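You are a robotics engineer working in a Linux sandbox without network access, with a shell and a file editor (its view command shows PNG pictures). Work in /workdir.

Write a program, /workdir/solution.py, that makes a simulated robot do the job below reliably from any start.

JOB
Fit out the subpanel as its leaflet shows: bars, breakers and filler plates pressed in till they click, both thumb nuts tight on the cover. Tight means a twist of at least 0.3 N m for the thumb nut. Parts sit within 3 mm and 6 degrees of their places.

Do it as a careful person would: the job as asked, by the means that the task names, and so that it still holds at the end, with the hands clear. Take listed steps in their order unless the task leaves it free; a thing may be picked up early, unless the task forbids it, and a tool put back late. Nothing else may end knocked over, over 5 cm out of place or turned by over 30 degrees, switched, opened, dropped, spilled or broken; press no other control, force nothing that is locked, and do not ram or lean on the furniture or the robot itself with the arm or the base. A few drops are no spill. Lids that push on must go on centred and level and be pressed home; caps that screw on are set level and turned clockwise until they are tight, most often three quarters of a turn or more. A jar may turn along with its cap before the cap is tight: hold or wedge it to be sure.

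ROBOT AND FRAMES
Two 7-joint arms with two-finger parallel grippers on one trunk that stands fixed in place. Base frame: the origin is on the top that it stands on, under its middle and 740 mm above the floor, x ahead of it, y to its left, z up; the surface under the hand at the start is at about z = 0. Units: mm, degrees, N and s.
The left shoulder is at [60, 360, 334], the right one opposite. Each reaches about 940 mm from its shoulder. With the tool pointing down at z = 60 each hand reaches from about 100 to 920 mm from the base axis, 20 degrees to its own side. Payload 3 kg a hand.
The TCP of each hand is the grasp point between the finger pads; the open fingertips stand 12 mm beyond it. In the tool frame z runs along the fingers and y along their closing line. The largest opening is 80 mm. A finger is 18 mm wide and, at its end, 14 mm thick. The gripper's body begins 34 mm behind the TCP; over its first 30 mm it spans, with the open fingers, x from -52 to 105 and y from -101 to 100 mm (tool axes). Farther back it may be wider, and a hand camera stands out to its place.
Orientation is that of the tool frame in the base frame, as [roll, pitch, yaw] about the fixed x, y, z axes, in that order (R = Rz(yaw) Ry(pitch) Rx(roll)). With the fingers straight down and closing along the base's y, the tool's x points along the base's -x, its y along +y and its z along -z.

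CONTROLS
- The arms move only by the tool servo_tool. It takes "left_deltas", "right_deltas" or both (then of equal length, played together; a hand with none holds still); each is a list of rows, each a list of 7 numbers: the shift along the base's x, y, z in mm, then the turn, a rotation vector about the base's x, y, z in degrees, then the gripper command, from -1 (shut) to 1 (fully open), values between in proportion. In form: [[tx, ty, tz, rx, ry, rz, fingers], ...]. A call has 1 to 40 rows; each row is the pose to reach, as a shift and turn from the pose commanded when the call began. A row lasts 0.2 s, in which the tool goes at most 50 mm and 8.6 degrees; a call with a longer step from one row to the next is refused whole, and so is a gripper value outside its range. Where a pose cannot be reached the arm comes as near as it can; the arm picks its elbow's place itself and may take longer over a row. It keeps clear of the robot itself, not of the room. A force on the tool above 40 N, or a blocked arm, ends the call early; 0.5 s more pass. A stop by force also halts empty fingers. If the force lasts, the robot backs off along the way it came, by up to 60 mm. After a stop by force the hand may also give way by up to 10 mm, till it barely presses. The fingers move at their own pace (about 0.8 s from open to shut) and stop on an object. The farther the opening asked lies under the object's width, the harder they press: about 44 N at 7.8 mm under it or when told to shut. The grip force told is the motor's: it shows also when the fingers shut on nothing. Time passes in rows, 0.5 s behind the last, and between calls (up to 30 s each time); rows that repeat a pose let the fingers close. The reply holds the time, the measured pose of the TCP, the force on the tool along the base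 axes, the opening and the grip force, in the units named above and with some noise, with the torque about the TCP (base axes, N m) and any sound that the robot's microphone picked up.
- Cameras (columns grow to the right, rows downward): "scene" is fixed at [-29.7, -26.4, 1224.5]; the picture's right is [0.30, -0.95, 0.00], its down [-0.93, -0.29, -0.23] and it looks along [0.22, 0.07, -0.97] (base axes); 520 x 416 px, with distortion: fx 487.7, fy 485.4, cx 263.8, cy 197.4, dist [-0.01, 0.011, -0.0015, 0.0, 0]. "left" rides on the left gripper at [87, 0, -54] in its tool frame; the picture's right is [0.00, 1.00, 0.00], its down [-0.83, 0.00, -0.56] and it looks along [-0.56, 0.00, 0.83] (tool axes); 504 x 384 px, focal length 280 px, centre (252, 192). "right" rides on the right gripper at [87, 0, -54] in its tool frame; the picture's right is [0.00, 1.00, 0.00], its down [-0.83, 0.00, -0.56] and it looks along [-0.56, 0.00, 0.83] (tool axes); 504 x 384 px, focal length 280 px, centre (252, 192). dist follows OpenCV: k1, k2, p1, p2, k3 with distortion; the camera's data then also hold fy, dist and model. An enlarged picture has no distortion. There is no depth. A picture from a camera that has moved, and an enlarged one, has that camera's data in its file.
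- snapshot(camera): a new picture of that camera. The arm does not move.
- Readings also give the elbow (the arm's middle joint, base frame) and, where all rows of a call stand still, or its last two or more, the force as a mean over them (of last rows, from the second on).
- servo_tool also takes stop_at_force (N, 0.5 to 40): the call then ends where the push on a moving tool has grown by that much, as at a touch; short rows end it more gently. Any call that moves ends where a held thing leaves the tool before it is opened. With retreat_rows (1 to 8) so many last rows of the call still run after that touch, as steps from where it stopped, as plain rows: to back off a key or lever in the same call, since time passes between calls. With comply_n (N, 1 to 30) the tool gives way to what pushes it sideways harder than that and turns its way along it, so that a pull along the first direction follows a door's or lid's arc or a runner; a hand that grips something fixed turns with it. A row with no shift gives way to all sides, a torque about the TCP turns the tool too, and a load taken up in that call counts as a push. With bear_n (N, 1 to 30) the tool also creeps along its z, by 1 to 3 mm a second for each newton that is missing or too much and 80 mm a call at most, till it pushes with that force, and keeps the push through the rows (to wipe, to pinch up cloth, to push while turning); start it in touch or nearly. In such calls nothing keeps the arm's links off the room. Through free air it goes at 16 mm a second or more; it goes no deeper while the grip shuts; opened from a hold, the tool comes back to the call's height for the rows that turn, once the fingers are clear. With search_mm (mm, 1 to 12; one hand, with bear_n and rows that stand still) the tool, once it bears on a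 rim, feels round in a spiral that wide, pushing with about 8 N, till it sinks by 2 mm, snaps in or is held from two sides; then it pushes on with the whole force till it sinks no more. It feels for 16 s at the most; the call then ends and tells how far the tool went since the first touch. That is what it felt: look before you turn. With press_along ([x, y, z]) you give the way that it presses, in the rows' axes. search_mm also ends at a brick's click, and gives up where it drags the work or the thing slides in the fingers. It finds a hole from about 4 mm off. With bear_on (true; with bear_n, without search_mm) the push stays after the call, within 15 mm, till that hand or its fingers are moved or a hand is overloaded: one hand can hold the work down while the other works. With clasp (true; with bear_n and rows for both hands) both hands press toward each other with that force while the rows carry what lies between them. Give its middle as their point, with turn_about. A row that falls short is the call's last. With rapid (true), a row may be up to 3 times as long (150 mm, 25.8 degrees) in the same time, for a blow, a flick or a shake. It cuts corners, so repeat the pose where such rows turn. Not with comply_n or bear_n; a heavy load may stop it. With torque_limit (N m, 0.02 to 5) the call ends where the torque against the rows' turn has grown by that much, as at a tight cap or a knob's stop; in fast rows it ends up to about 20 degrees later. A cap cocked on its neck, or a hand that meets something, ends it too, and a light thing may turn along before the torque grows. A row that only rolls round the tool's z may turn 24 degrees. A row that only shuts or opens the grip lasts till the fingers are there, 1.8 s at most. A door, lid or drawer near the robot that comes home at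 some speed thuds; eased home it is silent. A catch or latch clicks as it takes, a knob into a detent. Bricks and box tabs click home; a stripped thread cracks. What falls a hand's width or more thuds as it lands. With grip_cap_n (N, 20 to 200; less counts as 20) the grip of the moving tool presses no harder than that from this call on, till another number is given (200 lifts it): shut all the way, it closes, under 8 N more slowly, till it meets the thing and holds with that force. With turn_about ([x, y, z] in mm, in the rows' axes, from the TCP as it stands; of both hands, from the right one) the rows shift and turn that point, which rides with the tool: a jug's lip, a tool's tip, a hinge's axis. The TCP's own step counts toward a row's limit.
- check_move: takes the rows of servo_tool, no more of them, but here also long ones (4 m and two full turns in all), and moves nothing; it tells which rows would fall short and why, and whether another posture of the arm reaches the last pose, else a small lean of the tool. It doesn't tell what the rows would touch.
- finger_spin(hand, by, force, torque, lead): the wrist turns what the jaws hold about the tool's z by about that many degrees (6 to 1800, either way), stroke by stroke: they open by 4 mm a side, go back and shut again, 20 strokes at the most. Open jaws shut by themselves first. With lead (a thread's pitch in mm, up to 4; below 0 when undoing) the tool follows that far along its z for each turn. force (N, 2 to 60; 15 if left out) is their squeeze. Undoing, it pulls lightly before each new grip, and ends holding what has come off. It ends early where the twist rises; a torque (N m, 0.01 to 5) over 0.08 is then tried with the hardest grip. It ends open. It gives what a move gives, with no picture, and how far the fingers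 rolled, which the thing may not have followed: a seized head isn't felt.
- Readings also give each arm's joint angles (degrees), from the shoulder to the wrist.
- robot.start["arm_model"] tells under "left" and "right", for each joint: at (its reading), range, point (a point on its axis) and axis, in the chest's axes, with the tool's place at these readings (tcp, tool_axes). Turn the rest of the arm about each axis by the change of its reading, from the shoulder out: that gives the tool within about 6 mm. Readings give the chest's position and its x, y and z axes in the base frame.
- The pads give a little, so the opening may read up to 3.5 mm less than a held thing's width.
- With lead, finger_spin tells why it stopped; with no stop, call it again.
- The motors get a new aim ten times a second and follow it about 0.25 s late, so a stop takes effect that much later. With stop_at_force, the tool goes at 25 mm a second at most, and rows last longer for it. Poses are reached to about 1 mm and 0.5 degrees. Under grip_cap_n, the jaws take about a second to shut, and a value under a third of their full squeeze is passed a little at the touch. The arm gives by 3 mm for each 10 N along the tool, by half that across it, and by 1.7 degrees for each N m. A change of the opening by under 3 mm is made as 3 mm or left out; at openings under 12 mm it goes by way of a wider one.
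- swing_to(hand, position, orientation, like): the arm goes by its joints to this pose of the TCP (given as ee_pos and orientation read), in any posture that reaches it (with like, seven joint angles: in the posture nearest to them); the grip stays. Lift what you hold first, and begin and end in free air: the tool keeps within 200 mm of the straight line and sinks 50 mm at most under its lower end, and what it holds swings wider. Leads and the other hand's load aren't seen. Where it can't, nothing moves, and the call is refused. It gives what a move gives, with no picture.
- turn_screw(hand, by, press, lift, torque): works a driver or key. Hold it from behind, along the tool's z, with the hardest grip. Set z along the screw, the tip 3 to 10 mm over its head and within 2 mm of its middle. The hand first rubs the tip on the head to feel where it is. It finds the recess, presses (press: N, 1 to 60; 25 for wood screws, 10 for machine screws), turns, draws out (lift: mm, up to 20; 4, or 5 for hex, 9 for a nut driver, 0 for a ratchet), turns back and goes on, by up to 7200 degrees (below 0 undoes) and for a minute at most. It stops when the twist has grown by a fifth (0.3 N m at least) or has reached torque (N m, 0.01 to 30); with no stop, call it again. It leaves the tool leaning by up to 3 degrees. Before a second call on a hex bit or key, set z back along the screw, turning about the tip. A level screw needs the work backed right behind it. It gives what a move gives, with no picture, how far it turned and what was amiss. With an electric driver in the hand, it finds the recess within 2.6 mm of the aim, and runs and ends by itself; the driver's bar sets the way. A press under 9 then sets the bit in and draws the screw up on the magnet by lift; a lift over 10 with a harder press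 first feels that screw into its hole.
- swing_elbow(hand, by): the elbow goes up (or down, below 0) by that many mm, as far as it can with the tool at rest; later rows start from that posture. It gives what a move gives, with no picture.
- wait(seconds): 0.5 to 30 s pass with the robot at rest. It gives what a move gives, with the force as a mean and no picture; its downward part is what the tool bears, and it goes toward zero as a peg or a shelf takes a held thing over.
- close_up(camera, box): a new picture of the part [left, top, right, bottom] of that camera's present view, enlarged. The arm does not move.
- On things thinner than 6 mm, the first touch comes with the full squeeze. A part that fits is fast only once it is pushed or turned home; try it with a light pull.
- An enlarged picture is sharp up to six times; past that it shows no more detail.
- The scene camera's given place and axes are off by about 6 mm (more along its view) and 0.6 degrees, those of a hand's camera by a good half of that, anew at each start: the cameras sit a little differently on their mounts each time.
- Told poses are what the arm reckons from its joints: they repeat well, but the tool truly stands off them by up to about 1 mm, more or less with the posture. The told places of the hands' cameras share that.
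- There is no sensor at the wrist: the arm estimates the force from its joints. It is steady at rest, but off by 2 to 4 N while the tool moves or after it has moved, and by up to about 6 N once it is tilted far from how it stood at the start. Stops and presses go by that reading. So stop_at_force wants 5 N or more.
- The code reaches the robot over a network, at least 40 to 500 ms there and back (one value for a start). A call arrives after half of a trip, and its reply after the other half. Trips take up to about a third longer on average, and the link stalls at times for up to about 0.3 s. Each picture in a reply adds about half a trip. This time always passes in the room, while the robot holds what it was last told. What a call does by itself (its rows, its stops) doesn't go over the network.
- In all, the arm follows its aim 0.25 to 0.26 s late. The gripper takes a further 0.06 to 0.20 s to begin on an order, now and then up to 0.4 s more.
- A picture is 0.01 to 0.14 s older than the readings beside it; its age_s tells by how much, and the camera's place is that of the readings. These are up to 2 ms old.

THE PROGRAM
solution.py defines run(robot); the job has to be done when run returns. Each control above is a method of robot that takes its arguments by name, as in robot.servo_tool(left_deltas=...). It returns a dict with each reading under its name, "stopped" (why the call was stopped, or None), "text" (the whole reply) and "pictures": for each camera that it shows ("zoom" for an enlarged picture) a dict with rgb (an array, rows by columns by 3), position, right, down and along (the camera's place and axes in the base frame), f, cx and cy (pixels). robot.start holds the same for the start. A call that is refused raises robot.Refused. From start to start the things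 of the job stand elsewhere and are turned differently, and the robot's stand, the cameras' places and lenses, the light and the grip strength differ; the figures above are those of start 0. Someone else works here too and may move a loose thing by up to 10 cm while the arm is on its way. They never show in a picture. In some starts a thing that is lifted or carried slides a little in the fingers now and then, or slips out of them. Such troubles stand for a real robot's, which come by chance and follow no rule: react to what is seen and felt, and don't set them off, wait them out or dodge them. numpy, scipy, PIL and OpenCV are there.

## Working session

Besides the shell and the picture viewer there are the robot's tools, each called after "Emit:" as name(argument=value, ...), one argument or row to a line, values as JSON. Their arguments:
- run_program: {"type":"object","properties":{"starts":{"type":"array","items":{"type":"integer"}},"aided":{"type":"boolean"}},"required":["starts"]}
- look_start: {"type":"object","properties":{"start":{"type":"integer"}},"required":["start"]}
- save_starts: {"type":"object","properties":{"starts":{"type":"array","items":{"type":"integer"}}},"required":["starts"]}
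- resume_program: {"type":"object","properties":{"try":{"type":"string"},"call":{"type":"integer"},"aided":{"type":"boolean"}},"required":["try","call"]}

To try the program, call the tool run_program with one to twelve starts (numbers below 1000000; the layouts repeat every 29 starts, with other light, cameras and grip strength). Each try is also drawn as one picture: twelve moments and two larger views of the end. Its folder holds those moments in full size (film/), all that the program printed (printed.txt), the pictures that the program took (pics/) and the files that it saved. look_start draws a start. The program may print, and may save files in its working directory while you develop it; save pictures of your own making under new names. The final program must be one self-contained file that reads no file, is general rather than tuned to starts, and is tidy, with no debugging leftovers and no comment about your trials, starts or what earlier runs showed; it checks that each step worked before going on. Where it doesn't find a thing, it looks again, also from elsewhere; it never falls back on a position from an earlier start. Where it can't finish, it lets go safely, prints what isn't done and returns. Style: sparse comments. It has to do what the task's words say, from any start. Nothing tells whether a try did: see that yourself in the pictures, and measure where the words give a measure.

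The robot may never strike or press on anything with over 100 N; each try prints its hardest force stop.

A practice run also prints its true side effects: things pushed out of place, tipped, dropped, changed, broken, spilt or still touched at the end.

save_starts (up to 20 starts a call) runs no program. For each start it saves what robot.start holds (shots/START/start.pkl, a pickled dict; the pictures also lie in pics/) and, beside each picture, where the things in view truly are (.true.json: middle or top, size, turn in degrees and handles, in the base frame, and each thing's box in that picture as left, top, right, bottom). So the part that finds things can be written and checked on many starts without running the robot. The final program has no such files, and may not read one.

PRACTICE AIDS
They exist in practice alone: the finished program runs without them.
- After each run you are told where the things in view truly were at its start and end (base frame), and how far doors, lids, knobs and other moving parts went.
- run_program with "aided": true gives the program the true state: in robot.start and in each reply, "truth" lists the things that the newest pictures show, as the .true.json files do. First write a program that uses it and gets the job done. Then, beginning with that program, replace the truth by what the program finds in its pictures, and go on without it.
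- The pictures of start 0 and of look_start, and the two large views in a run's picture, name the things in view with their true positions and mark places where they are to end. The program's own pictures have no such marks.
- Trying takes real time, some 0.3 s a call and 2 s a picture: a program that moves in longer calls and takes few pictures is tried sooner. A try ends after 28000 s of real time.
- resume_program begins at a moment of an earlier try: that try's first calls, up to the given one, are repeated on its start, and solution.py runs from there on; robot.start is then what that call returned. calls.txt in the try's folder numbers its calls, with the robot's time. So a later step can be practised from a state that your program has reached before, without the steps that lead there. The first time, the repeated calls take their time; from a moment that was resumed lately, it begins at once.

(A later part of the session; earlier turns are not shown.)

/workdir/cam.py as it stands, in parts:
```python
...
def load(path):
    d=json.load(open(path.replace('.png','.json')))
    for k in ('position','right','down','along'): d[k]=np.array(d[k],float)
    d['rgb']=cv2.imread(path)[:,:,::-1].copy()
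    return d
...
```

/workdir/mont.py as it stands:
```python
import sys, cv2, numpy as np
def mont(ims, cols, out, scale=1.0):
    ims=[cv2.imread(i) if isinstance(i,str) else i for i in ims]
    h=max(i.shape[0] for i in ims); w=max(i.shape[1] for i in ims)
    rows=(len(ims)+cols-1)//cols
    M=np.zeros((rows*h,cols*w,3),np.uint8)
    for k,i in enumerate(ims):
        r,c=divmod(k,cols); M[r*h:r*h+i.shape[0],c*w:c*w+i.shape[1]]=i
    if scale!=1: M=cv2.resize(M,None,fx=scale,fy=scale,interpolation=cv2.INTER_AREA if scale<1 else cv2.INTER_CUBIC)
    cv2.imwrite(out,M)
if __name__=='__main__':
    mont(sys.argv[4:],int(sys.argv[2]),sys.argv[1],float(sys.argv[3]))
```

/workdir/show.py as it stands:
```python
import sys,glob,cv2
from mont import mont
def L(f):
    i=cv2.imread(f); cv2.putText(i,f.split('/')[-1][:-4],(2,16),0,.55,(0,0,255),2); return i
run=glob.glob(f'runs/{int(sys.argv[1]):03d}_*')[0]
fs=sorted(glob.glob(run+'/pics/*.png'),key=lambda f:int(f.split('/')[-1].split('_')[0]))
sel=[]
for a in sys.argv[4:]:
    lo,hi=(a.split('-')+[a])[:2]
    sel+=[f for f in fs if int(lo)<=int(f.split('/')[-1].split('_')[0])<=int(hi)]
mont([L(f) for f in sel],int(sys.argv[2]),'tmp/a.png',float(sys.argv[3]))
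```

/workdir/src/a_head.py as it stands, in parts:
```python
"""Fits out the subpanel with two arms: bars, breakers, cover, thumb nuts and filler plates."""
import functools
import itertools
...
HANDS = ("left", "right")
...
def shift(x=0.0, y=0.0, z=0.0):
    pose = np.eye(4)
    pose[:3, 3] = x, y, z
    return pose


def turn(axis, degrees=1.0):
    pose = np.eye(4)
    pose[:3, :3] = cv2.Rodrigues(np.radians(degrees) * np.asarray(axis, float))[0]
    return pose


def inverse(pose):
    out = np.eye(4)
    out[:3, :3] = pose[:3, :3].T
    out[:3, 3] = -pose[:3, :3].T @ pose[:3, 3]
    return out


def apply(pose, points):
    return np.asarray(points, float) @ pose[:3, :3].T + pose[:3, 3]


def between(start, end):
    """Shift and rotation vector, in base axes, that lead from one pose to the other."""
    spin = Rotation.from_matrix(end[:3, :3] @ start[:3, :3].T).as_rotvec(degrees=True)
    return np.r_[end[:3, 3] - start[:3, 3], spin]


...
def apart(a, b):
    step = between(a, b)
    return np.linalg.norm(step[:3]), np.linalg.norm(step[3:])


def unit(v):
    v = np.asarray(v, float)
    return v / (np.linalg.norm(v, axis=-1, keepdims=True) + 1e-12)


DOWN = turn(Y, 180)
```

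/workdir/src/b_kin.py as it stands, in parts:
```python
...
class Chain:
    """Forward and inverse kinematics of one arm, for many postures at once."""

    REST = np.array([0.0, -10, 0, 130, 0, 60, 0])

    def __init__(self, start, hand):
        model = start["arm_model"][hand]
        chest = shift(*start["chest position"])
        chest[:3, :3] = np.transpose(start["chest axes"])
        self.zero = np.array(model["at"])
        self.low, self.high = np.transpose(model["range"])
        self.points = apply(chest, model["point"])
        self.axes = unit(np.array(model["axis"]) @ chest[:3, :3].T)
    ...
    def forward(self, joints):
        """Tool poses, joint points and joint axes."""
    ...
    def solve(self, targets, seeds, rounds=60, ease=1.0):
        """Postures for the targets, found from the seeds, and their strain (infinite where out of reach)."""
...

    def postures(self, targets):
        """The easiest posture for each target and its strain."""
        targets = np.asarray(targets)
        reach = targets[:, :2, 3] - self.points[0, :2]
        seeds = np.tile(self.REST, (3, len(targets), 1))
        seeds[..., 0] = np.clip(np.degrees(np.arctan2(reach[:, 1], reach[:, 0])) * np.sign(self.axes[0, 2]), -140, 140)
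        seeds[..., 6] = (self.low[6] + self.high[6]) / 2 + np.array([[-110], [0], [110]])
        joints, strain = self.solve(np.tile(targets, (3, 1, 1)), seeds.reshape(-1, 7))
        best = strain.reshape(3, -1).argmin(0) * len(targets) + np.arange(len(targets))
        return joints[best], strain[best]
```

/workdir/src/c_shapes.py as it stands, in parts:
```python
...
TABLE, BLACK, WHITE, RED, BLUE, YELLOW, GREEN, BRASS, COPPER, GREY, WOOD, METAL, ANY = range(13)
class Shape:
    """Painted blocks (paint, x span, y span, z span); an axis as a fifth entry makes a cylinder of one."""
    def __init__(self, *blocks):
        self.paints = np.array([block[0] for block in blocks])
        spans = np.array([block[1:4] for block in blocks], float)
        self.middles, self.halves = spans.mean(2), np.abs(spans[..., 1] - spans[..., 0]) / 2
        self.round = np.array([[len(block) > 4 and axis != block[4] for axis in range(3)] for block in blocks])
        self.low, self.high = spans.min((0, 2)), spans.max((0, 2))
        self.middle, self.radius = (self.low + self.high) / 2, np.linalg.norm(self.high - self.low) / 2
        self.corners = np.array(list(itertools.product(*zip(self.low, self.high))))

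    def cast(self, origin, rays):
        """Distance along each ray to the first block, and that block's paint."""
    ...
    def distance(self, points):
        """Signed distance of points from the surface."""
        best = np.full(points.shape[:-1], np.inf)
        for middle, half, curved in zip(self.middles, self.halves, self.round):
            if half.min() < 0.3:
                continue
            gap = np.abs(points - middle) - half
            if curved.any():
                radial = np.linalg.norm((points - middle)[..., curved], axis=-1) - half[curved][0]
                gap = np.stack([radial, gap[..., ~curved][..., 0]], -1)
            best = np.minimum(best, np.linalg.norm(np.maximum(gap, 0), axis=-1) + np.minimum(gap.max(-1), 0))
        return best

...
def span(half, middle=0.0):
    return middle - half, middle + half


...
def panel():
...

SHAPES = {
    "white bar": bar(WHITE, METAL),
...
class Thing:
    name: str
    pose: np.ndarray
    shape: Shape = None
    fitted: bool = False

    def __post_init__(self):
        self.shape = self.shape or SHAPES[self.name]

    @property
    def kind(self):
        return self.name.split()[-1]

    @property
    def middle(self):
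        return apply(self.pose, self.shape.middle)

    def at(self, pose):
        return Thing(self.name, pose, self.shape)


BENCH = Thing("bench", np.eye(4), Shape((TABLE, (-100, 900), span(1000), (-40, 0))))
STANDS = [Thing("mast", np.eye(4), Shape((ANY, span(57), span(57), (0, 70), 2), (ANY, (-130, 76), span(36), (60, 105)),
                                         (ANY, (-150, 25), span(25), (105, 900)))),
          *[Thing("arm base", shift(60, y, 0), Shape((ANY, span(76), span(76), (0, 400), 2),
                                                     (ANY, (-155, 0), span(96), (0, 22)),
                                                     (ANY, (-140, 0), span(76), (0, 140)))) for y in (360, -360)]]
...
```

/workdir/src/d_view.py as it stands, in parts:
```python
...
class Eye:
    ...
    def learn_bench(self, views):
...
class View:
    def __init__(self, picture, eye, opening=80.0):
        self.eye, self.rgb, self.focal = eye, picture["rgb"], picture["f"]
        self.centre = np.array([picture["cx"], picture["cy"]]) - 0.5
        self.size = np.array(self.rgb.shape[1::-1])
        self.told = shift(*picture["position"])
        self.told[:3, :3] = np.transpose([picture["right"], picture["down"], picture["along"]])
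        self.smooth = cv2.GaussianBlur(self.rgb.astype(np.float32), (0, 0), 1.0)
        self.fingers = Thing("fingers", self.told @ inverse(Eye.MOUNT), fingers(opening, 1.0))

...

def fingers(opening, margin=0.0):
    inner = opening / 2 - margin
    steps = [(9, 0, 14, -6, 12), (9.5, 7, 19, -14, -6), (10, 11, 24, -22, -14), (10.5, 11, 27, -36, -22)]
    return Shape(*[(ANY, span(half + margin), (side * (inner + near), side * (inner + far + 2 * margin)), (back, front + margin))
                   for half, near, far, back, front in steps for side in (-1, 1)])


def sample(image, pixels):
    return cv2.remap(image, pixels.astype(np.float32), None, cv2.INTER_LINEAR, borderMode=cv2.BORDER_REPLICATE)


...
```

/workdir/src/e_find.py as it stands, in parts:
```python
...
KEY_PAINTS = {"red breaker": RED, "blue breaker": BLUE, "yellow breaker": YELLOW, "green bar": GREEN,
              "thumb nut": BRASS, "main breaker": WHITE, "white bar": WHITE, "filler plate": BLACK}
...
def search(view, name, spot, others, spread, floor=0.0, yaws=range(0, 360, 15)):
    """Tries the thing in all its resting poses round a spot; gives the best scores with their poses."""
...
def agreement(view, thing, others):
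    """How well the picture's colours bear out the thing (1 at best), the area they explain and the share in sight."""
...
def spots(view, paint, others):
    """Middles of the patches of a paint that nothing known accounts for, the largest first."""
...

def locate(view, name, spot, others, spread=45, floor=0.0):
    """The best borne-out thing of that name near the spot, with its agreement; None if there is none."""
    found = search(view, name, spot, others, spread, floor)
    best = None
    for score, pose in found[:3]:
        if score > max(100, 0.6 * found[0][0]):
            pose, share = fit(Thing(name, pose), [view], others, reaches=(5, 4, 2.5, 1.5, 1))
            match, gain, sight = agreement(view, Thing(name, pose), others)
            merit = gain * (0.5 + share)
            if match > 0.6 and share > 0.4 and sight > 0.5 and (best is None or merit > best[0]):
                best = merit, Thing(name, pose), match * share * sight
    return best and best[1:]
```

View /workdir/tmp/a.png

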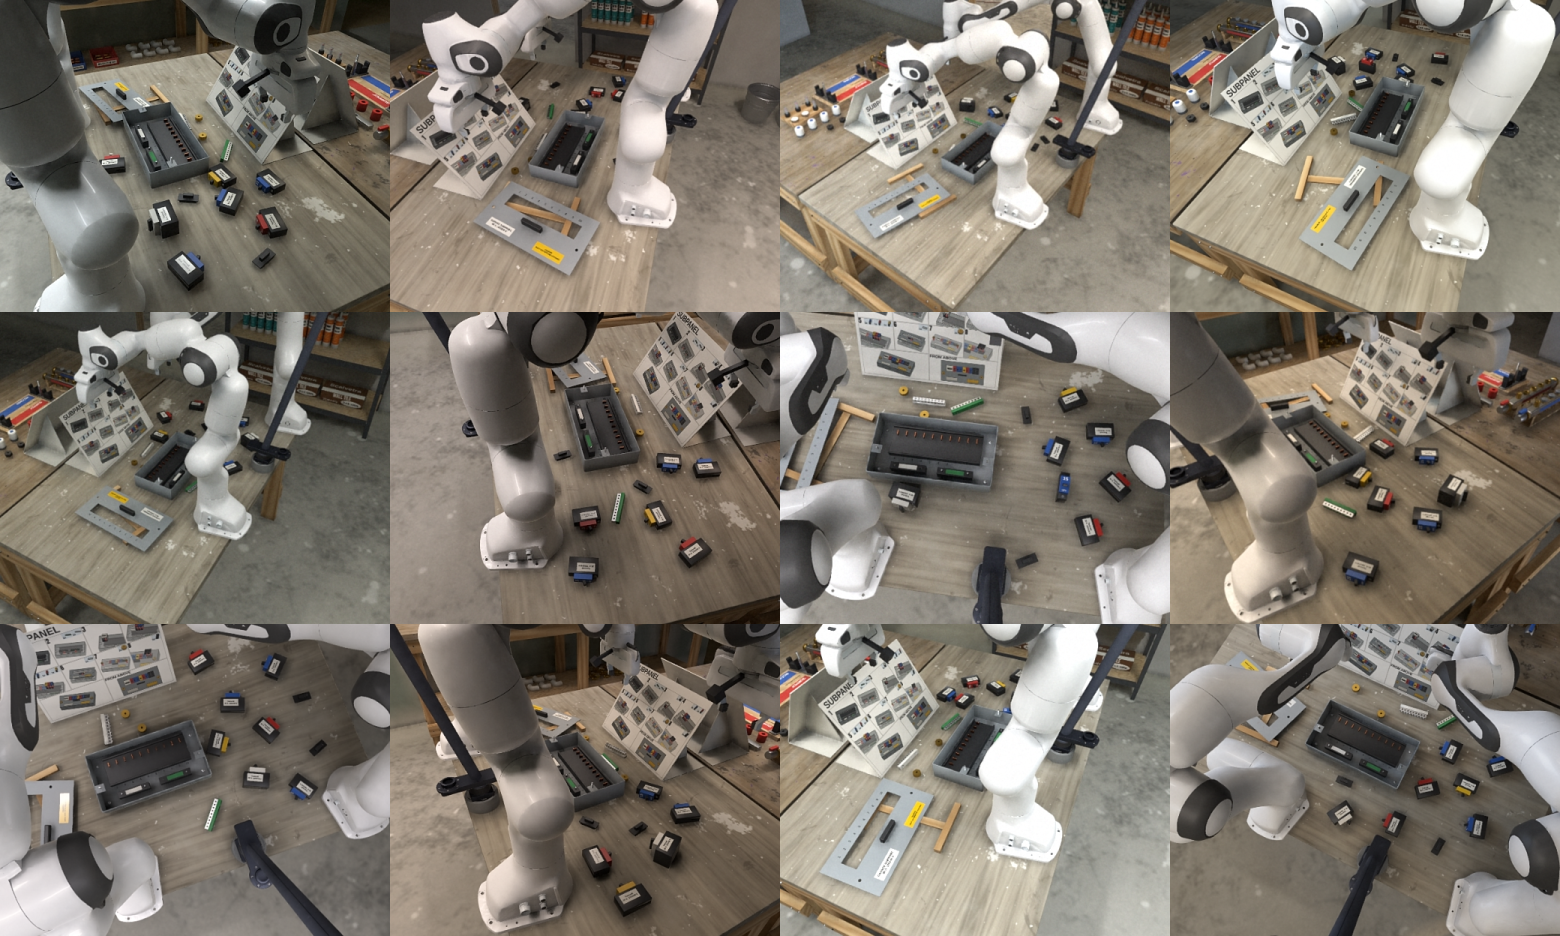

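```bash
cd /workdir && cat > src/f_clear.py <<'EOF'


# ---------------------------------------------------------------- clearance

@functools.lru_cache(maxsize=None)
def gripper(opening):
    """The hand and its wrist in the tool frame."""
    return Shape(*finger_blocks(opening),
                 (ANY, span(21), span(102), (-64, -34)), (ANY, span(25), span(104), (-102, -64)),
                 (ANY, (-53, -20), span(19), (-84, -46)), (ANY, (20, 108), span(18), (-95, -37)),
                 (ANY, span(45), span(88), (-160, -102)), (ANY, span(48), span(48), (-290, -160), 2))


def extent(axes, halves, curved):
    parts = np.abs(axes) * halves[:, None]
    return (parts * ~curved[:, None]).sum(2) + np.linalg.norm(parts * curved[:, None], axis=2)


def gaps(poses, shape, things, enough=40.0):
    """How far the shape at each pose keeps from the things at least, by separating axes."""
    least = np.full(len(poses), float(enough))
    middles, halves, curved = shape.solids
    places = poses[:, :3, :3] @ shape.middle + poses[:, :3, 3]
    for thing in things:
        near = np.flatnonzero(np.linalg.norm(places - thing.middle, axis=1) < shape.radius + thing.shape.radius + least)
        local = inverse(thing.pose) @ poses[near]
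        frames = local[:, :3, :3].transpose(0, 2, 1)
        their_middles, their_halves, their_curved = thing.shape.solids
        offsets = (middles @ frames + local[:, None, :3, 3])[:, :, None] - their_middles
        rough = (np.abs(offsets) - (halves @ np.abs(frames))[:, :, None] - their_halves).max(3)
        index, own, their = np.nonzero(rough < least[near, None, None])
        offset, frame = offsets[index, own, their][:, None], frames[index]
        closest = offset - np.clip(offset @ frame.transpose(0, 2, 1), -halves[own, None], halves[own, None]) @ frame
        crossed = np.cross(np.eye(3)[:, None], frame[:, None]).reshape(-1, 9, 3)
        axes = np.concatenate([np.broadcast_to(np.eye(3), frame.shape), frame, crossed, closest * their_curved[their, None]], 1)
        axes = np.where(np.abs(axes).max(2, keepdims=True) > 1e-4, unit(axes), Z)
        gap = (np.abs((axes * offset).sum(2)) - extent(axes, their_halves[their], their_curved[their])
               - extent(axes @ frame.transpose(0, 2, 1), halves[own], curved[own]))
        np.minimum.at(least, near[index], gap.max(1))
    return least
EOF
python3 - <<'EOF'
import re
p='/workdir/src/d_view.py'; s=open(p).read()
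old=s[s.index('def fingers(opening'):s.index('def sample(')]
s=s.replace(old,'')
s=s.replace('fingers(opening, 1.0))','Shape(*finger_blocks(opening, 1.0)))')
open(p,'w').write(s)
p='/workdir/src/c_shapes.py'; s=open(p).read()
s=s.replace('''SHAPES = {''','''def finger_blocks(opening, margin=0.0):
    inner = opening / 2 - margin
    steps = [(9, 0, 14, -6, 12), (9.5, 7, 19, -14, -6), (10, 11, 24, -22, -14), (10.5, 11, 27, -36, -22)]
    return [(ANY, span(half + margin), (side * (inner + near), side * (inner + far + 2 * margin)), (back, front + margin))
            for half, near, far, back, front in steps for side in (-1, 1)]


SHAPES = {''')
s=s.replace('''        self.corners = np.array(list(itertools.product(*zip(self.low, self.high))))
''','''        self.corners = np.array(list(itertools.product(*zip(self.low, self.high))))
        self.solids = [values[self.halves.min(1) > 0.3] for values in (self.middles, self.halves, self.round)]
''')
s=s.replace('''        for middle, half, curved in zip(self.middles, self.halves, self.round):
            if half.min() < 0.3:
                continue
            gap''','''        for middle, half, curved in zip(*self.solids):
            gap''')
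open(p,'w').write(s)
EOF
cat tmp/det.py; python3 show.py 5 4 0.6 41-70
```

```text
import sys; sys.path.insert(0,'.')
from dev import *
def one(r):
    out=[]
    T=json.load(open(r+'/truth.json')); E={h:Eye() for h in HANDS}
    V=[View(load(f),E[f.split('_')[-1][:-4]]) for f in pics(r)[3:] if 'zoom' not in f]
    for e in E.values(): e.learn_bench([v for v in V if v.eye is e])
    known=[BENCH,*STANDS]; t=time.time()
    def big(name,vs,spot,spread,**kw):
        c=[(search(v,name,spot,known,spread,**kw)[0],v) for v in vs]; (s,p),v=max(c,key=lambda x:x[0][0])
        p,sh=fit(Thing(name,p),[v],known,reaches=(14,10,6,4,2),slack=(50,50,10,6,6,50) if name=='cover' else RESTING)
        th=Thing(name,p); tt=[x for x in T if x['name'].endswith(name) and 'manif' not in x['name']]
        out.append(f"  {name} {round(s)} {sh:.2f} {np.array(agreement(v,th,known))} {v6(p)[[0,1,2,5]].round()} {[(x['centre'],x['yaw']) for x in tt]}"); known.append(th)
    big('panel',[V[2],V[6]],(330,130),330,yaws=np.arange(-120,-59,5))
    big('leaflet',[V[1],V[5]],(700,180),300,yaws=np.arange(-110,-69,4))
    big('cover',[V[0]],(330,500),330,floor=12)
    big('rest',[V[0]],(330,500),330)
    t1=time.time()-t; n=0
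    for name,paint in KEY_PAINTS.items():
        c=[(np.linalg.norm(s[:2]-v.pose[:2,3]),s,v) for v in V for s in spots(v,paint,known)]
        tried=[]
        for _,s,v in sorted(c,key=lambda x:x[0]):
            if any(k.shape.distance(apply(inverse(k.pose),s))<12 for k in known[8:]) or sum(np.linalg.norm(s-x)<25 for x in tried)>=2: continue
            tried.append(s); n+=1
            f=locate(v,name,s,known)
            if f:
                known.append(f[0]); tt=[x for x in T if NAMES.get(x['name'],x['name'])==name and np.linalg.norm(f[0].middle[:2]-x['centre'][:2])<14 and abs(f[0].middle[2]-x['centre'][2])<2]
                for x in tt: x['ok']=1
                if not tt or f[1]<.5: out.append(f"  {'weak' if tt else 'FALSE'} {name} {f[0].middle} {f[1]:.2f} {np.array(agreement(v,f[0],known[:-1]))}")
    out+=[f"  MISSED {x['name']} {x['centre']}" for x in T if 'ok' not in x and NAMES.get(x['name'],x['name']) in KEY_PAINTS]
    return f"{r} {t1:.1f} {time.time()-t:.1f} {n}\n"+'\n'.join(out)
if __name__=='__main__':
    from multiprocessing import Pool
    cv2.setNumThreads(1)
    for o in Pool(2).imap(one,sorted(glob.glob('runs/008_*'))[:int(sys.argv[1])]): print(o)
```

View /workdir/tmp/a.png

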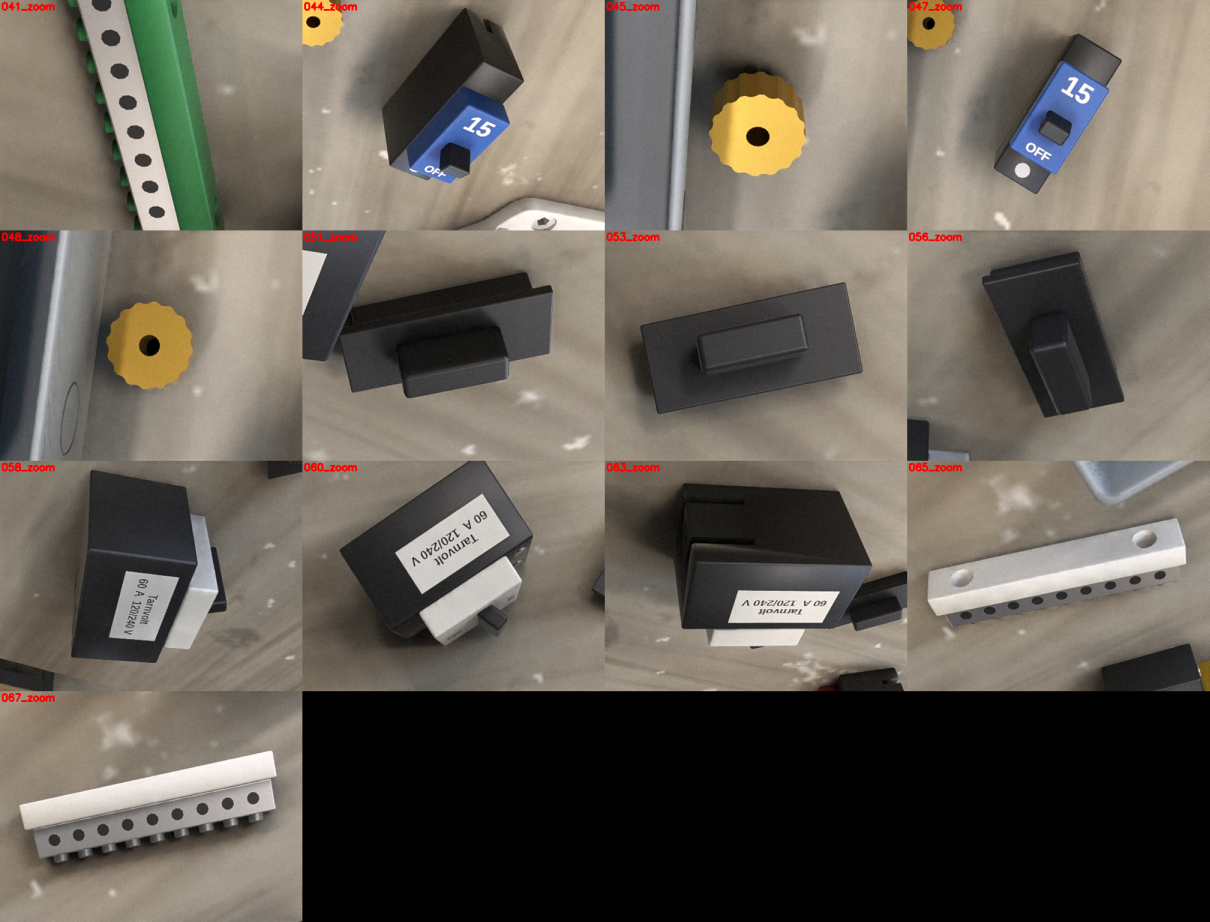

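```bash
cd /workdir && python3 - <<'EOF'
p='/workdir/src/b_kin.py'; s=open(p).read()
s=s[:s.index('    def postures(')]+'''    def seeds(self, targets):
        """Postures to start the search from: three rolls of the wrist, with the elbow up or out to either side."""
        reach = targets[:, :2, 3] - 150 * targets[:, :2, 2] - self.points[0, :2]
        seeds = np.array([[-side, -10, side, 130, 0, 60, (self.low[6] + self.high[6]) / 2 + roll]
                          for side in (0, -70, 70) for roll in (-110, 0, 110)])[:, None].repeat(len(targets), 1)
        seeds[3:, :, 1] = 30
        seeds[..., 0] += np.degrees(np.arctan2(reach[:, 1], reach[:, 0])) * np.sign(self.axes[0, 2])
        return np.clip(seeds, self.low + 10, self.high - 10)

    def body(self, joints):
        """Tool poses, and the middles of the balls that stand for the links."""
        tools, points, axes = self.forward(joints)
        shoulder, upper, elbow, wrist = points.transpose(1, 0, 2)[1:5]
        forearm = axes[:, 4] * ((wrist - elbow) * axes[:, 4]).sum(1, keepdims=True)
        return tools, np.stack([shoulder - 60 * axes[:, 1], shoulder + 60 * axes[:, 1],
                                *[shoulder + share * (upper - shoulder) for share in (0.35, 0.6, 0.85)],
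                                elbow - 50 * axes[:, 3], elbow + 50 * axes[:, 3],
                                *[wrist - share * forearm for share in (0.85, 0.6, 0.38)],
                                wrist - 0.2 * forearm + 55 * axes[:, 5], wrist + 70 * axes[:, 5], wrist], 1)
'''
s=s.replace('''    REST = np.array([0.0, -10, 0, 130, 0, 60, 0])
''','''    RADII = np.array([68, 68, 66, 66, 66, 62, 62, 62, 62, 62, 50, 58, 58])
''')
open(p,'w').write(s)
EOF
cat > src/g_arm.py <<'EOF'


# ---------------------------------------------------------------- one arm

class Setback(Exception):
    """A step did not go as planned."""


class Arm:
    """An arm with its hand and camera; `load` is the thing held, with its pose in the tool frame."""

    def __init__(self, robot, hand, readings, things):
        self.robot, self.hand, self.readings, self.things = robot, hand, readings, things
        self.chain, self.eye = Chain(robot.start, hand), Eye()
        self.opening, self.load, self.other = 80.0, None, None
        self.parked = np.array([-55.0, -15, 0, 125, 0, 70, 0])

    def reading(self, name):
        return np.array(self.readings[f"{self.hand}_{name}"], float)

    @property
    def pose(self):
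        pose = shift(*self.reading("ee_pos"))
        pose[:3, :3] = Rotation.from_euler("xyz", self.reading("orientation"), degrees=True).as_matrix()
        return pose

    @property
    def joints(self):
        return self.reading("joint angles")

    @property
    def width(self):
        return float(self.reading("width"))

    @property
    def held(self):
        return self.load.at(self.pose @ self.load.pose)

    def call(self, control, **arguments):
        try:
            reply = getattr(self.robot, control)(**arguments)
        except self.robot.Refused as refusal:
            raise Setback(f"{control} was refused: {refusal}") from refusal
        self.readings.update(reply)
        return reply

    def room(self, joints, other=None):
        """Clearance of each posture from the things, the arm itself and the other arm, parked unless told."""
        tools, balls = self.chain.body(joints)
        (their_tool,), (their_balls,) = self.other.chain.body(self.other.parked if other is None else other)
        hand, radii = gripper(round(self.width)), Chain.RADII
        their_hand = Thing("hand", their_tool, gripper(80))
        around = [*self.things, their_hand]
        least = [gaps(tools, hand, around)]
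        for thing in around:
            if thing.shape.radius > 100:
                first = 5 if thing.name == "arm base" else 0
                least.append((thing.shape.distance(apply(inverse(thing.pose), balls[:, first:])) - radii[first:]).min(1))
        least.append((np.linalg.norm(balls[:, :, None] - their_balls, axis=3) - radii[:, None] - radii).min((1, 2)))
        near = np.concatenate([balls[:, :9], np.broadcast_to(their_balls, balls.shape)], 1)
        near, radii = (near - tools[:, None, :3, 3]) @ tools[:, :3, :3], np.r_[radii[:9], radii]
        least.append((hand.distance(near) - radii).min(1))
        if self.load:
            least.append(gaps(tools @ self.load.pose, self.load.shape, around))
            least.append((self.load.shape.distance(apply(inverse(self.load.pose), near)) - radii).min(1))
        return np.min(least, 0)

    def postures(self, targets, margin=10.0):
        """The easiest clear posture for each target, and its cost (infinite where there is none)."""
        targets = np.asarray(targets)
        seeds = self.chain.seeds(targets)
        best, cost = seeds[0].copy(), np.full(len(targets), np.inf)
        for group, ease in ((seeds[:3], 1.0), (seeds[3:], 0.2)):
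            wanted = np.flatnonzero(np.isinf(cost))
            if len(wanted):
                joints, strain = self.chain.solve(np.tile(targets[wanted], (len(group), 1, 1)), group[:, wanted].reshape(-1, 7), ease=ease)
                strain = np.where(self.room(joints) > margin, strain, np.inf).reshape(len(group), -1)
                best[wanted], cost[wanted] = joints[strain.argmin(0) * len(wanted) + np.arange(len(wanted))], strain.min(0)
        return best, cost

    def swing(self, joints, pose=None):
        pose = self.chain.forward(joints)[0][0] if pose is None else pose
        orientation = Rotation.from_matrix(pose[:3, :3]).as_euler("xyz", degrees=True)
        reply = self.call("swing_to", hand=self.hand, position=pose[:3, 3].tolist(), orientation=orientation.tolist(), like=joints.tolist())
        if reply["stopped"] or apart(self.pose, pose)[0] > 15:
            raise Setback(f"the {self.hand} arm did not get through: {reply['stopped']}")

    def route(self, goal):
        """Postures that lead to the goal with straight moves of the joints, clear of everything."""
        ends = np.array([self.joints, goal])
        tools = self.chain.forward(ends)[0]
        wanted = min(25, self.room(ends, self.other.joints).min() - 3)
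        raised = [list(self.chain.solve(shift(z=rise) @ tools, ends, 20, 0)[0]) for rise in (70, 180)]
        tucked = [np.r_[end[0], -25, 0, 115, 0, 85, end[6]] for end in ends]
        for stops in ([], *raised, [np.mean(tucked, 0)], [raised[1][0], *tucked, raised[1][1]]):
            stops = [ends[0], *stops, goal]
            legs = [np.linspace(a, b, int(np.abs(b - a).max() / 2) + 2) for a, b in zip(stops, stops[1:])]
            if self.room(np.concatenate(legs), self.other.joints).min() > wanted:
                return [stop for leg in legs for stop in self.stages(leg)]
        raise Setback(f"no clear way for the {self.hand} arm")

    def stages(self, leg):
        """Halves a leg till the tool neither strays nor sinks much on any piece."""
        places = self.chain.forward(leg)[0][:, :3, 3]
        stray = np.linalg.norm(places - np.linspace(places[0], places[-1], len(leg)), axis=1).max()
        if stray < 150 and places[:, 2].min() > places[[0, -1], 2].min() - 30:
            return [leg[-1]]
        return self.stages(leg[:len(leg) // 2 + 1]) + self.stages(leg[len(leg) // 2:])

    def travel(self, pose, joints, alone=True):
        if alone:
            self.other.park()
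        for stop in self.route(joints)[:-1]:
            self.swing(stop)
        self.swing(joints, pose)

    def park(self):
        if np.abs(self.joints - self.parked).max() > 10:
            self.travel(None, self.parked, alone=False)

    def move(self, target, pace=30.0, hold=0, **options):
        """Goes straight to the target at `pace` mm a row; gives why it was stopped, if it was."""
        step = between(self.pose, target)
        count = int(max(np.linalg.norm(step[:3]) / pace, np.linalg.norm(step[3:]) / min(8.0, pace / 2))) + 1
        rows = [[*(step * min(1.0, k / count)).tolist(), self.opening / 40 - 1] for k in range(1, count + hold + 1)]
        return self.call("servo_tool", **{f"{self.hand}_deltas": rows}, **options)["stopped"]

    def grip(self, opening):
        self.opening = float(np.clip(opening, 0, 80))
        self.move(self.pose, hold=1)

    def look(self, point=None, size=170.0):
        """A picture of all in sight, or an enlarged one that spans `size` mm round a point."""
        if point is None:
            return View(self.call("snapshot", camera=self.hand)["pictures"][self.hand], self.eye, self.width)
        lens = self.robot.start["pictures"][self.hand]
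        full = np.array(lens["rgb"].shape[1::-1], float)
        local = apply(inverse(self.pose @ Eye.MOUNT @ self.eye.error), point)
        half = full / 2 * np.clip(lens["f"] * size / max(local[2], 1) / full[1], 1 / 6, 1)
        middle = np.clip((lens["cx"], lens["cy"]) + lens["f"] * local[:2] / max(local[2], 1), half, full - half)
        reply = self.call("close_up", camera=self.hand, box=np.r_[middle - half, middle + half].tolist())
        return View(reply["pictures"]["zoom"], self.eye, self.width)

    def face(self, point, distance, yaws=range(0, 360, 45), leans=(6, 20, 34)):
        """Brings the camera to look down at the point, from the handiest of these directions."""
        ways = list(itertools.product(yaws, leans))
        poses = np.array([turn(Z, yaw) @ turn(Y, 34 - lean) @ DOWN for yaw, lean in ways])
        poses[:, :3, 3] = point - (poses @ Eye.MOUNT @ shift(z=distance))[:, :3, 3]
        joints, cost = self.postures(poses, 25)
        cost += np.abs(joints - self.joints).max(1) / 100 + np.array(ways)[:, 1] / 30
        if np.isinf(cost.min()):
            raise Setback(f"the {self.hand} camera cannot get a view")
        self.travel(poses[cost.argmin()], joints[cost.argmin()])
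EOF
cat > src/h_room.py <<'EOF'


# ---------------------------------------------------------------- taking stock

STOCK = {"red breaker": 2, "blue breaker": 3, "yellow breaker": 1, "green bar": 1,
         "thumb nut": 2, "main breaker": 1, "white bar": 1, "filler plate": 2}


class Room:
    """What is known of the bench and the things on it, and the looking that keeps it so."""

    def __init__(self, robot):
        self.things, readings = [BENCH, *STANDS], dict(robot.start)
        self.arms = self.left, self.right = [Arm(robot, hand, readings, self.things) for hand in HANDS]
        self.left.other, self.right.other = self.right, self.left
        self.panel = None

    def others(self, *but):
        return [thing for thing in self.things if thing not in but]

    def named(self, name):
        return [thing for thing in self.things if thing.name == name]

    def missing(self):
        present = [thing.name for thing in self.things + [arm.load for arm in self.arms if arm.load]]
        return [name for name, count in STOCK.items() if present.count(name) < count]

    def face(self, point, distance, **ways):
        """Looks at the point with the nearer arm, or else with the other."""
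        first = self.left if point[1] > 60 else self.right
        try:
            first.face(point, distance, **ways)
            return first
        except Setback:
            first.other.face(point, distance, **ways)
            return first.other

    def find_large(self, name, views, spot, slack=RESTING, **options):
        """The best fit of a large thing in any of the views, and how well it is borne out."""
        (_, pose), view = max(((search(view, name, spot, self.things, 330, **options)[0], view) for view in views),
                              key=lambda found: found[0][0])
        pose, share = fit(Thing(name, pose), [view], self.things, slack, (14, 10, 6, 4, 2))
        return Thing(name, pose), share * agreement(view, Thing(name, pose), self.things)[0]

    def find_panel(self):
        views = []
        for x, near, far in ((340, 0, 260), (480, -120, 380), (220, 100, 140)):
            for arm, y in ((self.left, far), (self.right, near)):
                for ahead in (0, 170):
                    arm.face((x + ahead, y, 0), 520, yaws=(0,), leans=(10, 20))
                    views.append(arm.look())
                arm.eye.learn_bench([view for view in views if view.eye is arm.eye])
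            self.panel, trust = self.find_large("panel", views[-4:], (x, (near + far) / 2), yaws=range(0, 360, 12))
            if trust > 0.25:
                self.things.append(self.panel)
                leaflet, trust = self.find_large("leaflet", views[-3::2], (700, self.panel.middle[1]), yaws=range(-120, -59, 10))
                self.things.append(leaflet)
                return
        raise Setback("the subpanel was not found")

    def calibrate(self, arm):
        views = []
        for yaw, lean in ((0, 6), (-90, 34), (-180, 34), (90, 34), (90, 6), (0, 34)):
            with contextlib.suppress(Setback):
                arm.face(self.panel.middle, 280, yaws=(yaw, yaw - 20, yaw + 20), leans=(lean,))
                views += [arm.look(apply(self.panel.pose, (x, 0, 30)), 210) for x in (-75, 75)]
        if len(views) < 6:
            raise Setback(f"the {arm.hand} camera cannot see the subpanel from enough sides")
        calibrate(self.panel, views)

    def find_cover(self):
        self.things[:] = self.others(*self.named("cover"))
        for spot in ((350, 500, 0), (300, 680, 0), (400, 250, 0), (400, -50, 0), (400, -350, 0)):
            view = self.face(spot, 500).look()
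            cover, trust = self.find_large("cover", [view], spot, (50, 50, 1, 1, 1, 50), floor=14)
            if trust > 0.3:
                views = [self.face(cover.middle, 380, yaws=yaws, leans=(25,)).look(cover.middle, 400)
                         for yaws in ((-90, -60, -120), (90, 60, 120))]
                cover.pose = fit(cover, views, self.things, FREE, (14, 10, 6, 4, 2, 1))[0]
                self.things.append(cover)
                if not self.named("rest"):
                    self.things.append(self.find_large("rest", [view], spot)[0])
                return cover
        raise Setback("the cover was not found")

    def take_stock(self, arm, names):
        """Enlarges each patch in sight that may be one of the named parts, and notes what it turns out to be."""
        wide = arm.look()
        for paint in dict.fromkeys(KEY_PAINTS[name] for name in names):
            for spot in spots(wide, paint, self.things)[:8]:
                wanted = [name for name in names if KEY_PAINTS[name] == paint]
                steep = np.linalg.norm((spot - wide.pose[:3, 3])[:2]) < 0.62 * wide.pose[2, 3]
                if steep and all(thing.shape.distance(apply(inverse(thing.pose), spot)) > 4 for thing in self.things):
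                    found = locate(arm.look(spot), wanted, spot, self.things)
                    if found:
                        self.things.append(found)

    def survey(self, points, height):
        for point in points:
            if self.missing():
                with contextlib.suppress(Setback):
                    self.take_stock(self.face((*point, 0), height), list(STOCK))
EOF
python3 - <<'EOF'
p='/workdir/src/e_find.py'; s=open(p).read()
s=s[:s.index('def locate(')]+'''def locate(view, names, spot, others, spread=45):
    """The best borne-out thing with one of the names near the spot; None if there is none."""
    best, most = None, 0.0
    for name in names:
        found = search(view, name, spot, others, spread)
        for score, pose in found[:3]:
            if score > max(100, 0.6 * found[0][0]):
                thing = Thing(name, pose)
                thing.pose, share = fit(thing, [view], others, reaches=(5, 4, 2.5, 1.5, 1))
                match, gain, sight = agreement(view, thing, others)
                merit = gain * (0.5 + share) * (1.0 if thing.pose[2, 2] > -0.9 else 0.85)
                if match > 0.58 and share > 0.45 and sight > 0.6 and merit > most:
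                    best, most = thing, merit
                    best.trust = match * share * sight
    return best
'''
open(p,'w').write(s)
p='/workdir/src/c_shapes.py'; s=open(p).read()
s=s.replace("    fitted: bool = False\n","    fitted: bool = False\n    trust: float = 1.0\n")
open(p,'w').write(s)
p='/workdir/src/a_head.py'; s=open(p).read()
s=s.replace("import functools","import contextlib\nimport functools")
open(p,'w').write(s)
EOF
git init -q . 2>/dev/null; printf 'runs\nshots\ntmp\npics\nstart0\n' > .gitignore
mv src/x_probe.py tmp/
cat > src/x_dev.py <<'EOF'


import time, pickle, traceback, sys
LOG=open('log.txt','w')
def log(*a):
    with np.printoptions(precision=2,suppress=True,linewidth=200): print(*[round(float(x),2) if isinstance(x,(float,np.floating)) else x for x in a],file=LOG,flush=True)
def v6(T): return between(np.eye(4),T)
TRUTH={}; NCALL=[0]
NAMES={'white neutral bar':'white bar','green ground bar':'green bar','white main breaker':'main breaker','subpanel cover':'cover','cover rest':'rest','subpanel leaflet':'leaflet'}
_call=Arm.call
def _logged(s,control,**a):
    NCALL[0]+=1
    who='<'.join(f.name for f in traceback.extract_stack()[-2:-5:-1])
    try: r=_call(s,control,**a)
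    except Setback as e:
        log('#',NCALL[0],s.hand[0],who,'REFUSED',e); raise
    if control in('snapshot','close_up'):
        TRUTH['last']=r.get('truth',[])
        for t in r.get('truth',[]): TRUTH[(NAMES.get(t['name'],t['name']),tuple(t['centre']))]=t
        log('#',NCALL[0],s.hand[0],who,control)
    else:
        ex=[l for l in r['text'].split('\n') if l and not l.startswith(('t:','left_','right_','chest','left joints','right joints'))]
        log('#',NCALL[0],s.hand[0],who,r.get('t'),s.reading('ee_pos'),'F',s.reading('wrist_force'),'w',s.width,{k:v for k,v in a.items() if not k.endswith('deltas') and k not in('hand','position','orientation','like')} or '',*ex)
    return r
Arm.call=_logged
def spy(owner,name,show):
    f=getattr(owner,name) if owner else globals()[name]
    def g(*a,**k):
        t=time.process_time(); r=f(*a,**k); log('  ',name,f'{time.process_time()-t:.1f}s',*show(r,*a)); return r
    if owner: setattr(owner,name,g)
    else: globals()[name]=g
def th(t): return (t.name,t.middle,'z',t.pose[:3,2],'x',t.pose[:3,0],t.trust) if t else (None,)
spy(None,'locate',lambda r,v,n,s,*a:(n,np.array(s),'->',*th(r)))
spy(Room,'find_large',lambda r,*a:(*th(r[0]),r[1]))
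spy(Room,'calibrate',lambda r,s,arm:(v6(arm.eye.error),v6(s.panel.pose)))
def dump(room,f='world.pkl'):
    pickle.dump(dict(things=[(t.name,t.pose,t.fitted) for t in room.things[4:]],eyes=[(a.eye.error,a.eye.bench) for a in room.arms],loads=[a.load and (a.load.name,a.load.pose) for a in room.arms],truth=TRUTH),open(f,'wb'))
def audit(room):
    seen=set()
    for t in room.things[5:]:
        c=[(np.linalg.norm((t.middle-k[1])[:2]),k) for k in TRUTH if k!='last' and k[0]==t.name]
        d,k=min(c) if c else (999,None)
        tilt=np.degrees(np.arccos(np.clip(t.pose[2,2],-1,1)))
        if d<15: seen.add(k)
        if t.name!='leaflet': log('AUDIT','ok' if d<2.5 and abs(tilt-TRUTH[k]['tilt'])<3 else 'BAD',t.name,t.middle,d,tilt,k and TRUTH[k]['tilt'],t.trust)
    for k in TRUTH:
        if k!='last' and k[0] in STOCK and k not in seen: log('AUDIT MISSED',k)
EOF
cat > build.sh <<'EOF'
#!/bin/bash
# build.sh            -> final solution.py ; build.sh dev [exp.py] -> with logging (+ experiment's run())
cd /workdir
if [ "$1" = dev ]; then cat src/[a-w]_*.py src/x_dev.py $2 > solution.py; else cat src/[a-w]_*.py > solution.py; fi
python3 -m py_compile solution.py && wc -l solution.py
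EOF
chmod +x build.sh
cat > tmp/e1.py <<'EOF'
def run(robot):
    room=Room(robot)
    try:
        room.find_panel()
        room.calibrate(room.right); room.calibrate(room.left)
        room.find_cover()
        room.survey([(470,300),(200,200),(470,0),(200,-60),(500,-330),(240,-420)],450)
    except Exception: log(traceback.format_exc())
    audit(room); dump(room); log('cpu',time.process_time())
EOF
./build.sh dev tmp/e1.py
```

```text
1003 solution.py
```

Emit:
run_program(
  starts=[0,2,3],
  aided=true,
)

```text
start 0: the program ran to its end; ended at 116 s after 81 calls; force stops 0; side effects: none; picture: runs/009_start0/film.png
truly, at the start (base frame, mm): subpanel cover middle [277.0, 601.0, 22.0], turned -58.0 degrees; white neutral bar middle [461.0, -9.0, 7.0], turned 71.0 degrees; green ground bar middle [247.0, -35.0, 7.0], turned 33.0 degrees; white main breaker middle [454.0, -308.0, 25.0], turned 40.0 degrees; red breaker middle [111.0, 35.0, 12.0], turned -62.0 degrees; blue breaker middle [145.0, 169.0, 35.0], turned 157.0 degrees; blue breaker middle [316.0, -134.0, 12.0], turned 99.0 degrees; yellow breaker middle [564.0, 4.0, 12.0], turned 96.0 degrees; red breaker middle [565.0, -130.0, 12.0], turned -36.0 degrees; blue breaker middle [122.0, -76.0, 12.0], turned -119.0 degrees; filler plate middle [458.0, -213.0, 11.0], turned 49.0 degrees; filler plate middle [271.0, -222.0, 11.0], turned -73.0 degrees; thumb nut middle [216.0, 134.0, 9.0], turned -91.0 degrees; thumb nut middle [460.0, 166.0, 9.0], turned 9.0 degrees; subpanel leaflet middle [652.0, 275.0, 133.0], turned -91.0 degrees; cover rest middle [310.0, 521.0, 9.0], turned -70.0 degrees
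truly, at the end (base frame, mm): subpanel cover middle [277.0, 601.0, 22.0], turned -58.0 degrees; white neutral bar middle [461.0, -9.0, 7.0], turned 71.0 degrees; green ground bar middle [247.0, -35.0, 7.0], turned 33.0 degrees; white main breaker middle [454.0, -308.0, 25.0], turned 40.0 degrees; red breaker middle [111.0, 35.0, 12.0], turned -62.0 degrees; blue breaker middle [145.0, 169.0, 35.0], turned 157.0 degrees; blue breaker middle [316.0, -134.0, 12.0], turned 99.0 degrees; yellow breaker middle [564.0, 4.0, 12.0], turned 96.0 degrees; red breaker middle [565.0, -130.0, 12.0], turned -36.0 degrees; blue breaker middle [122.0, -76.0, 12.0], turned -119.0 degrees; filler plate middle [458.0, -213.0, 11.0], turned 49.0 degrees; filler plate middle [271.0, -222.0, 11.0], turned -73.0 degrees; thumb nut middle [216.0, 134.0, 9.0], turned -91.0 degrees; thumb nut middle [460.0, 166.0, 9.0], turned 9.0 degrees

start 2: the program ran to its end; ended at 134 s after 103 calls; force stops 0; side effects: none; picture: runs/009_start2/film.png
truly, at the start (base frame, mm): subpanel cover middle [251.0, 452.0, 26.0], turned 104.0 degrees; white neutral bar middle [441.0, 200.0, 7.0], turned 84.0 degrees; green ground bar middle [505.0, -6.0, 7.0], turned 53.0 degrees; white main breaker middle [220.0, -207.0, 25.0], turned -163.0 degrees; red breaker middle [154.0, 72.0, 12.0], turned 97.0 degrees; blue breaker middle [544.0, -185.0, 12.0], turned -152.0 degrees; blue breaker middle [241.0, -349.0, 12.0], turned 37.0 degrees; yellow breaker middle [427.0, -111.0, 12.0], turned -150.0 degrees; red breaker middle [469.0, -310.0, 12.0], turned -169.0 degrees; blue breaker middle [410.0, -198.0, 12.0], turned 153.0 degrees; filler plate middle [317.0, -147.0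, 11.0], turned 62.0 degrees; filler plate middle [409.0, -391.0, 11.0], turned 109.0 degrees; thumb nut middle [496.0, 202.0, 9.0], turned 154.0 degrees; thumb nut middle [464.0, 92.0, 9.0], turned -122.0 degrees; subpanel leaflet middle [671.0, 108.0, 133.0], turned -90.0 degrees; cover rest middle [297.0, 396.0, 9.0], turned -84.0 degrees
truly, at the end (base frame, mm): subpanel cover middle [251.0, 452.0, 26.0], turned 104.0 degrees; white neutral bar middle [441.0, 200.0, 7.0], turned 84.0 degrees; green ground bar middle [505.0, -6.0, 7.0], turned 53.0 degrees; white main breaker middle [220.0, -207.0, 25.0], turned -163.0 degrees; red breaker middle [154.0, 72.0, 12.0], turned 97.0 degrees; blue breaker middle [544.0, -185.0, 12.0], turned -152.0 degrees; blue breaker middle [241.0, -349.0, 12.0], turned 37.0 degrees; yellow breaker middle [427.0, -111.0, 12.0], turned -150.0 degrees; red breaker middle [469.0, -310.0, 12.0], turned -169.0 degrees; blue breaker middle [410.0, -198.0, 12.0], turned 153.0 degrees; filler plate middle [317.0, -147.0, 11.0], turned 62.0 degrees; filler plate middle [409.0, -391.0, 11.0], turned 109.0 degrees; thumb nut middle [496.0, 202.0, 9.0], turned 154.0 degrees; thumb nut middle [464.0, 92.0, 9.0], turned -122.0 degrees

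start 3: the program ran to its end; ended at 133 s after 82 calls; force stops 0; side effects: none; picture: runs/009_start3/film.png
truly, at the start (base frame, mm): subpanel cover middle [304.0, 543.0, 31.0], turned 170.0 degrees; white neutral bar middle [452.0, 200.0, 7.0], turned 94.0 degrees; green ground bar middle [502.0, -4.0, 7.0], turned 108.0 degrees; white main breaker middle [642.0, 25.0, 25.0], turned 12.0 degrees; red breaker middle [244.0, -226.0, 12.0], turned 11.0 degrees; blue breaker middle [364.0, -98.0, 12.0], turned -118.0 degrees; blue breaker middle [134.0, 24.0, 12.0], turned -141.0 degrees; yellow breaker middle [365.0, -3.0, 12.0], turned 126.0 degrees; red breaker middle [346.0, -213.0, 12.0], turned 116.0 degrees; blue breaker middle [263.0, -355.0, 12.0], turned -134.0 degrees; filler plate middle [131.0, 215.0, 11.0], turned 36.0 degrees; filler plate middle [573.0, -223.0, 11.0], turned -27.0 degrees; thumb nut middle [472.0, 372.0, 9.0], turned -177.0 degrees; thumb nut middle [441.0, 305.0, 9.0], turned 35.0 degrees; cover rest middle [334.0, 505.0, 9.0], turned -87.0 degrees; subpanel leaflet middle [618.0, 307.0, 133.0], turned -89.0 degrees
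truly, at the end (base frame, mm): subpanel cover middle [304.0, 543.0, 31.0], turned 170.0 degrees; white neutral bar middle [452.0, 200.0, 7.0], turned 94.0 degrees; green ground bar middle [502.0, -4.0, 7.0], turned 108.0 degrees; white main breaker middle [642.0, 25.0, 25.0], turned 12.0 degrees; red breaker middle [244.0, -226.0, 12.0], turned 11.0 degrees; blue breaker middle [364.0, -98.0, 12.0], turned -118.0 degrees; blue breaker middle [134.0, 24.0, 12.0], turned -141.0 degrees; yellow breaker middle [365.0, -3.0, 12.0], turned 126.0 degrees; red breaker middle [346.0, -213.0, 12.0], turned 116.0 degrees; blue breaker middle [263.0, -355.0, 12.0], turned -134.0 degrees; filler plate middle [131.0, 215.0, 11.0], turned 36.0 degrees; filler plate middle [573.0, -223.0, 11.0], turned -27.0 degrees; thumb nut middle [472.0, 372.0, 9.0], turned -177.0 degrees; thumb nut middle [441.0, 305.0, 9.0], turned 35.0 degrees
```

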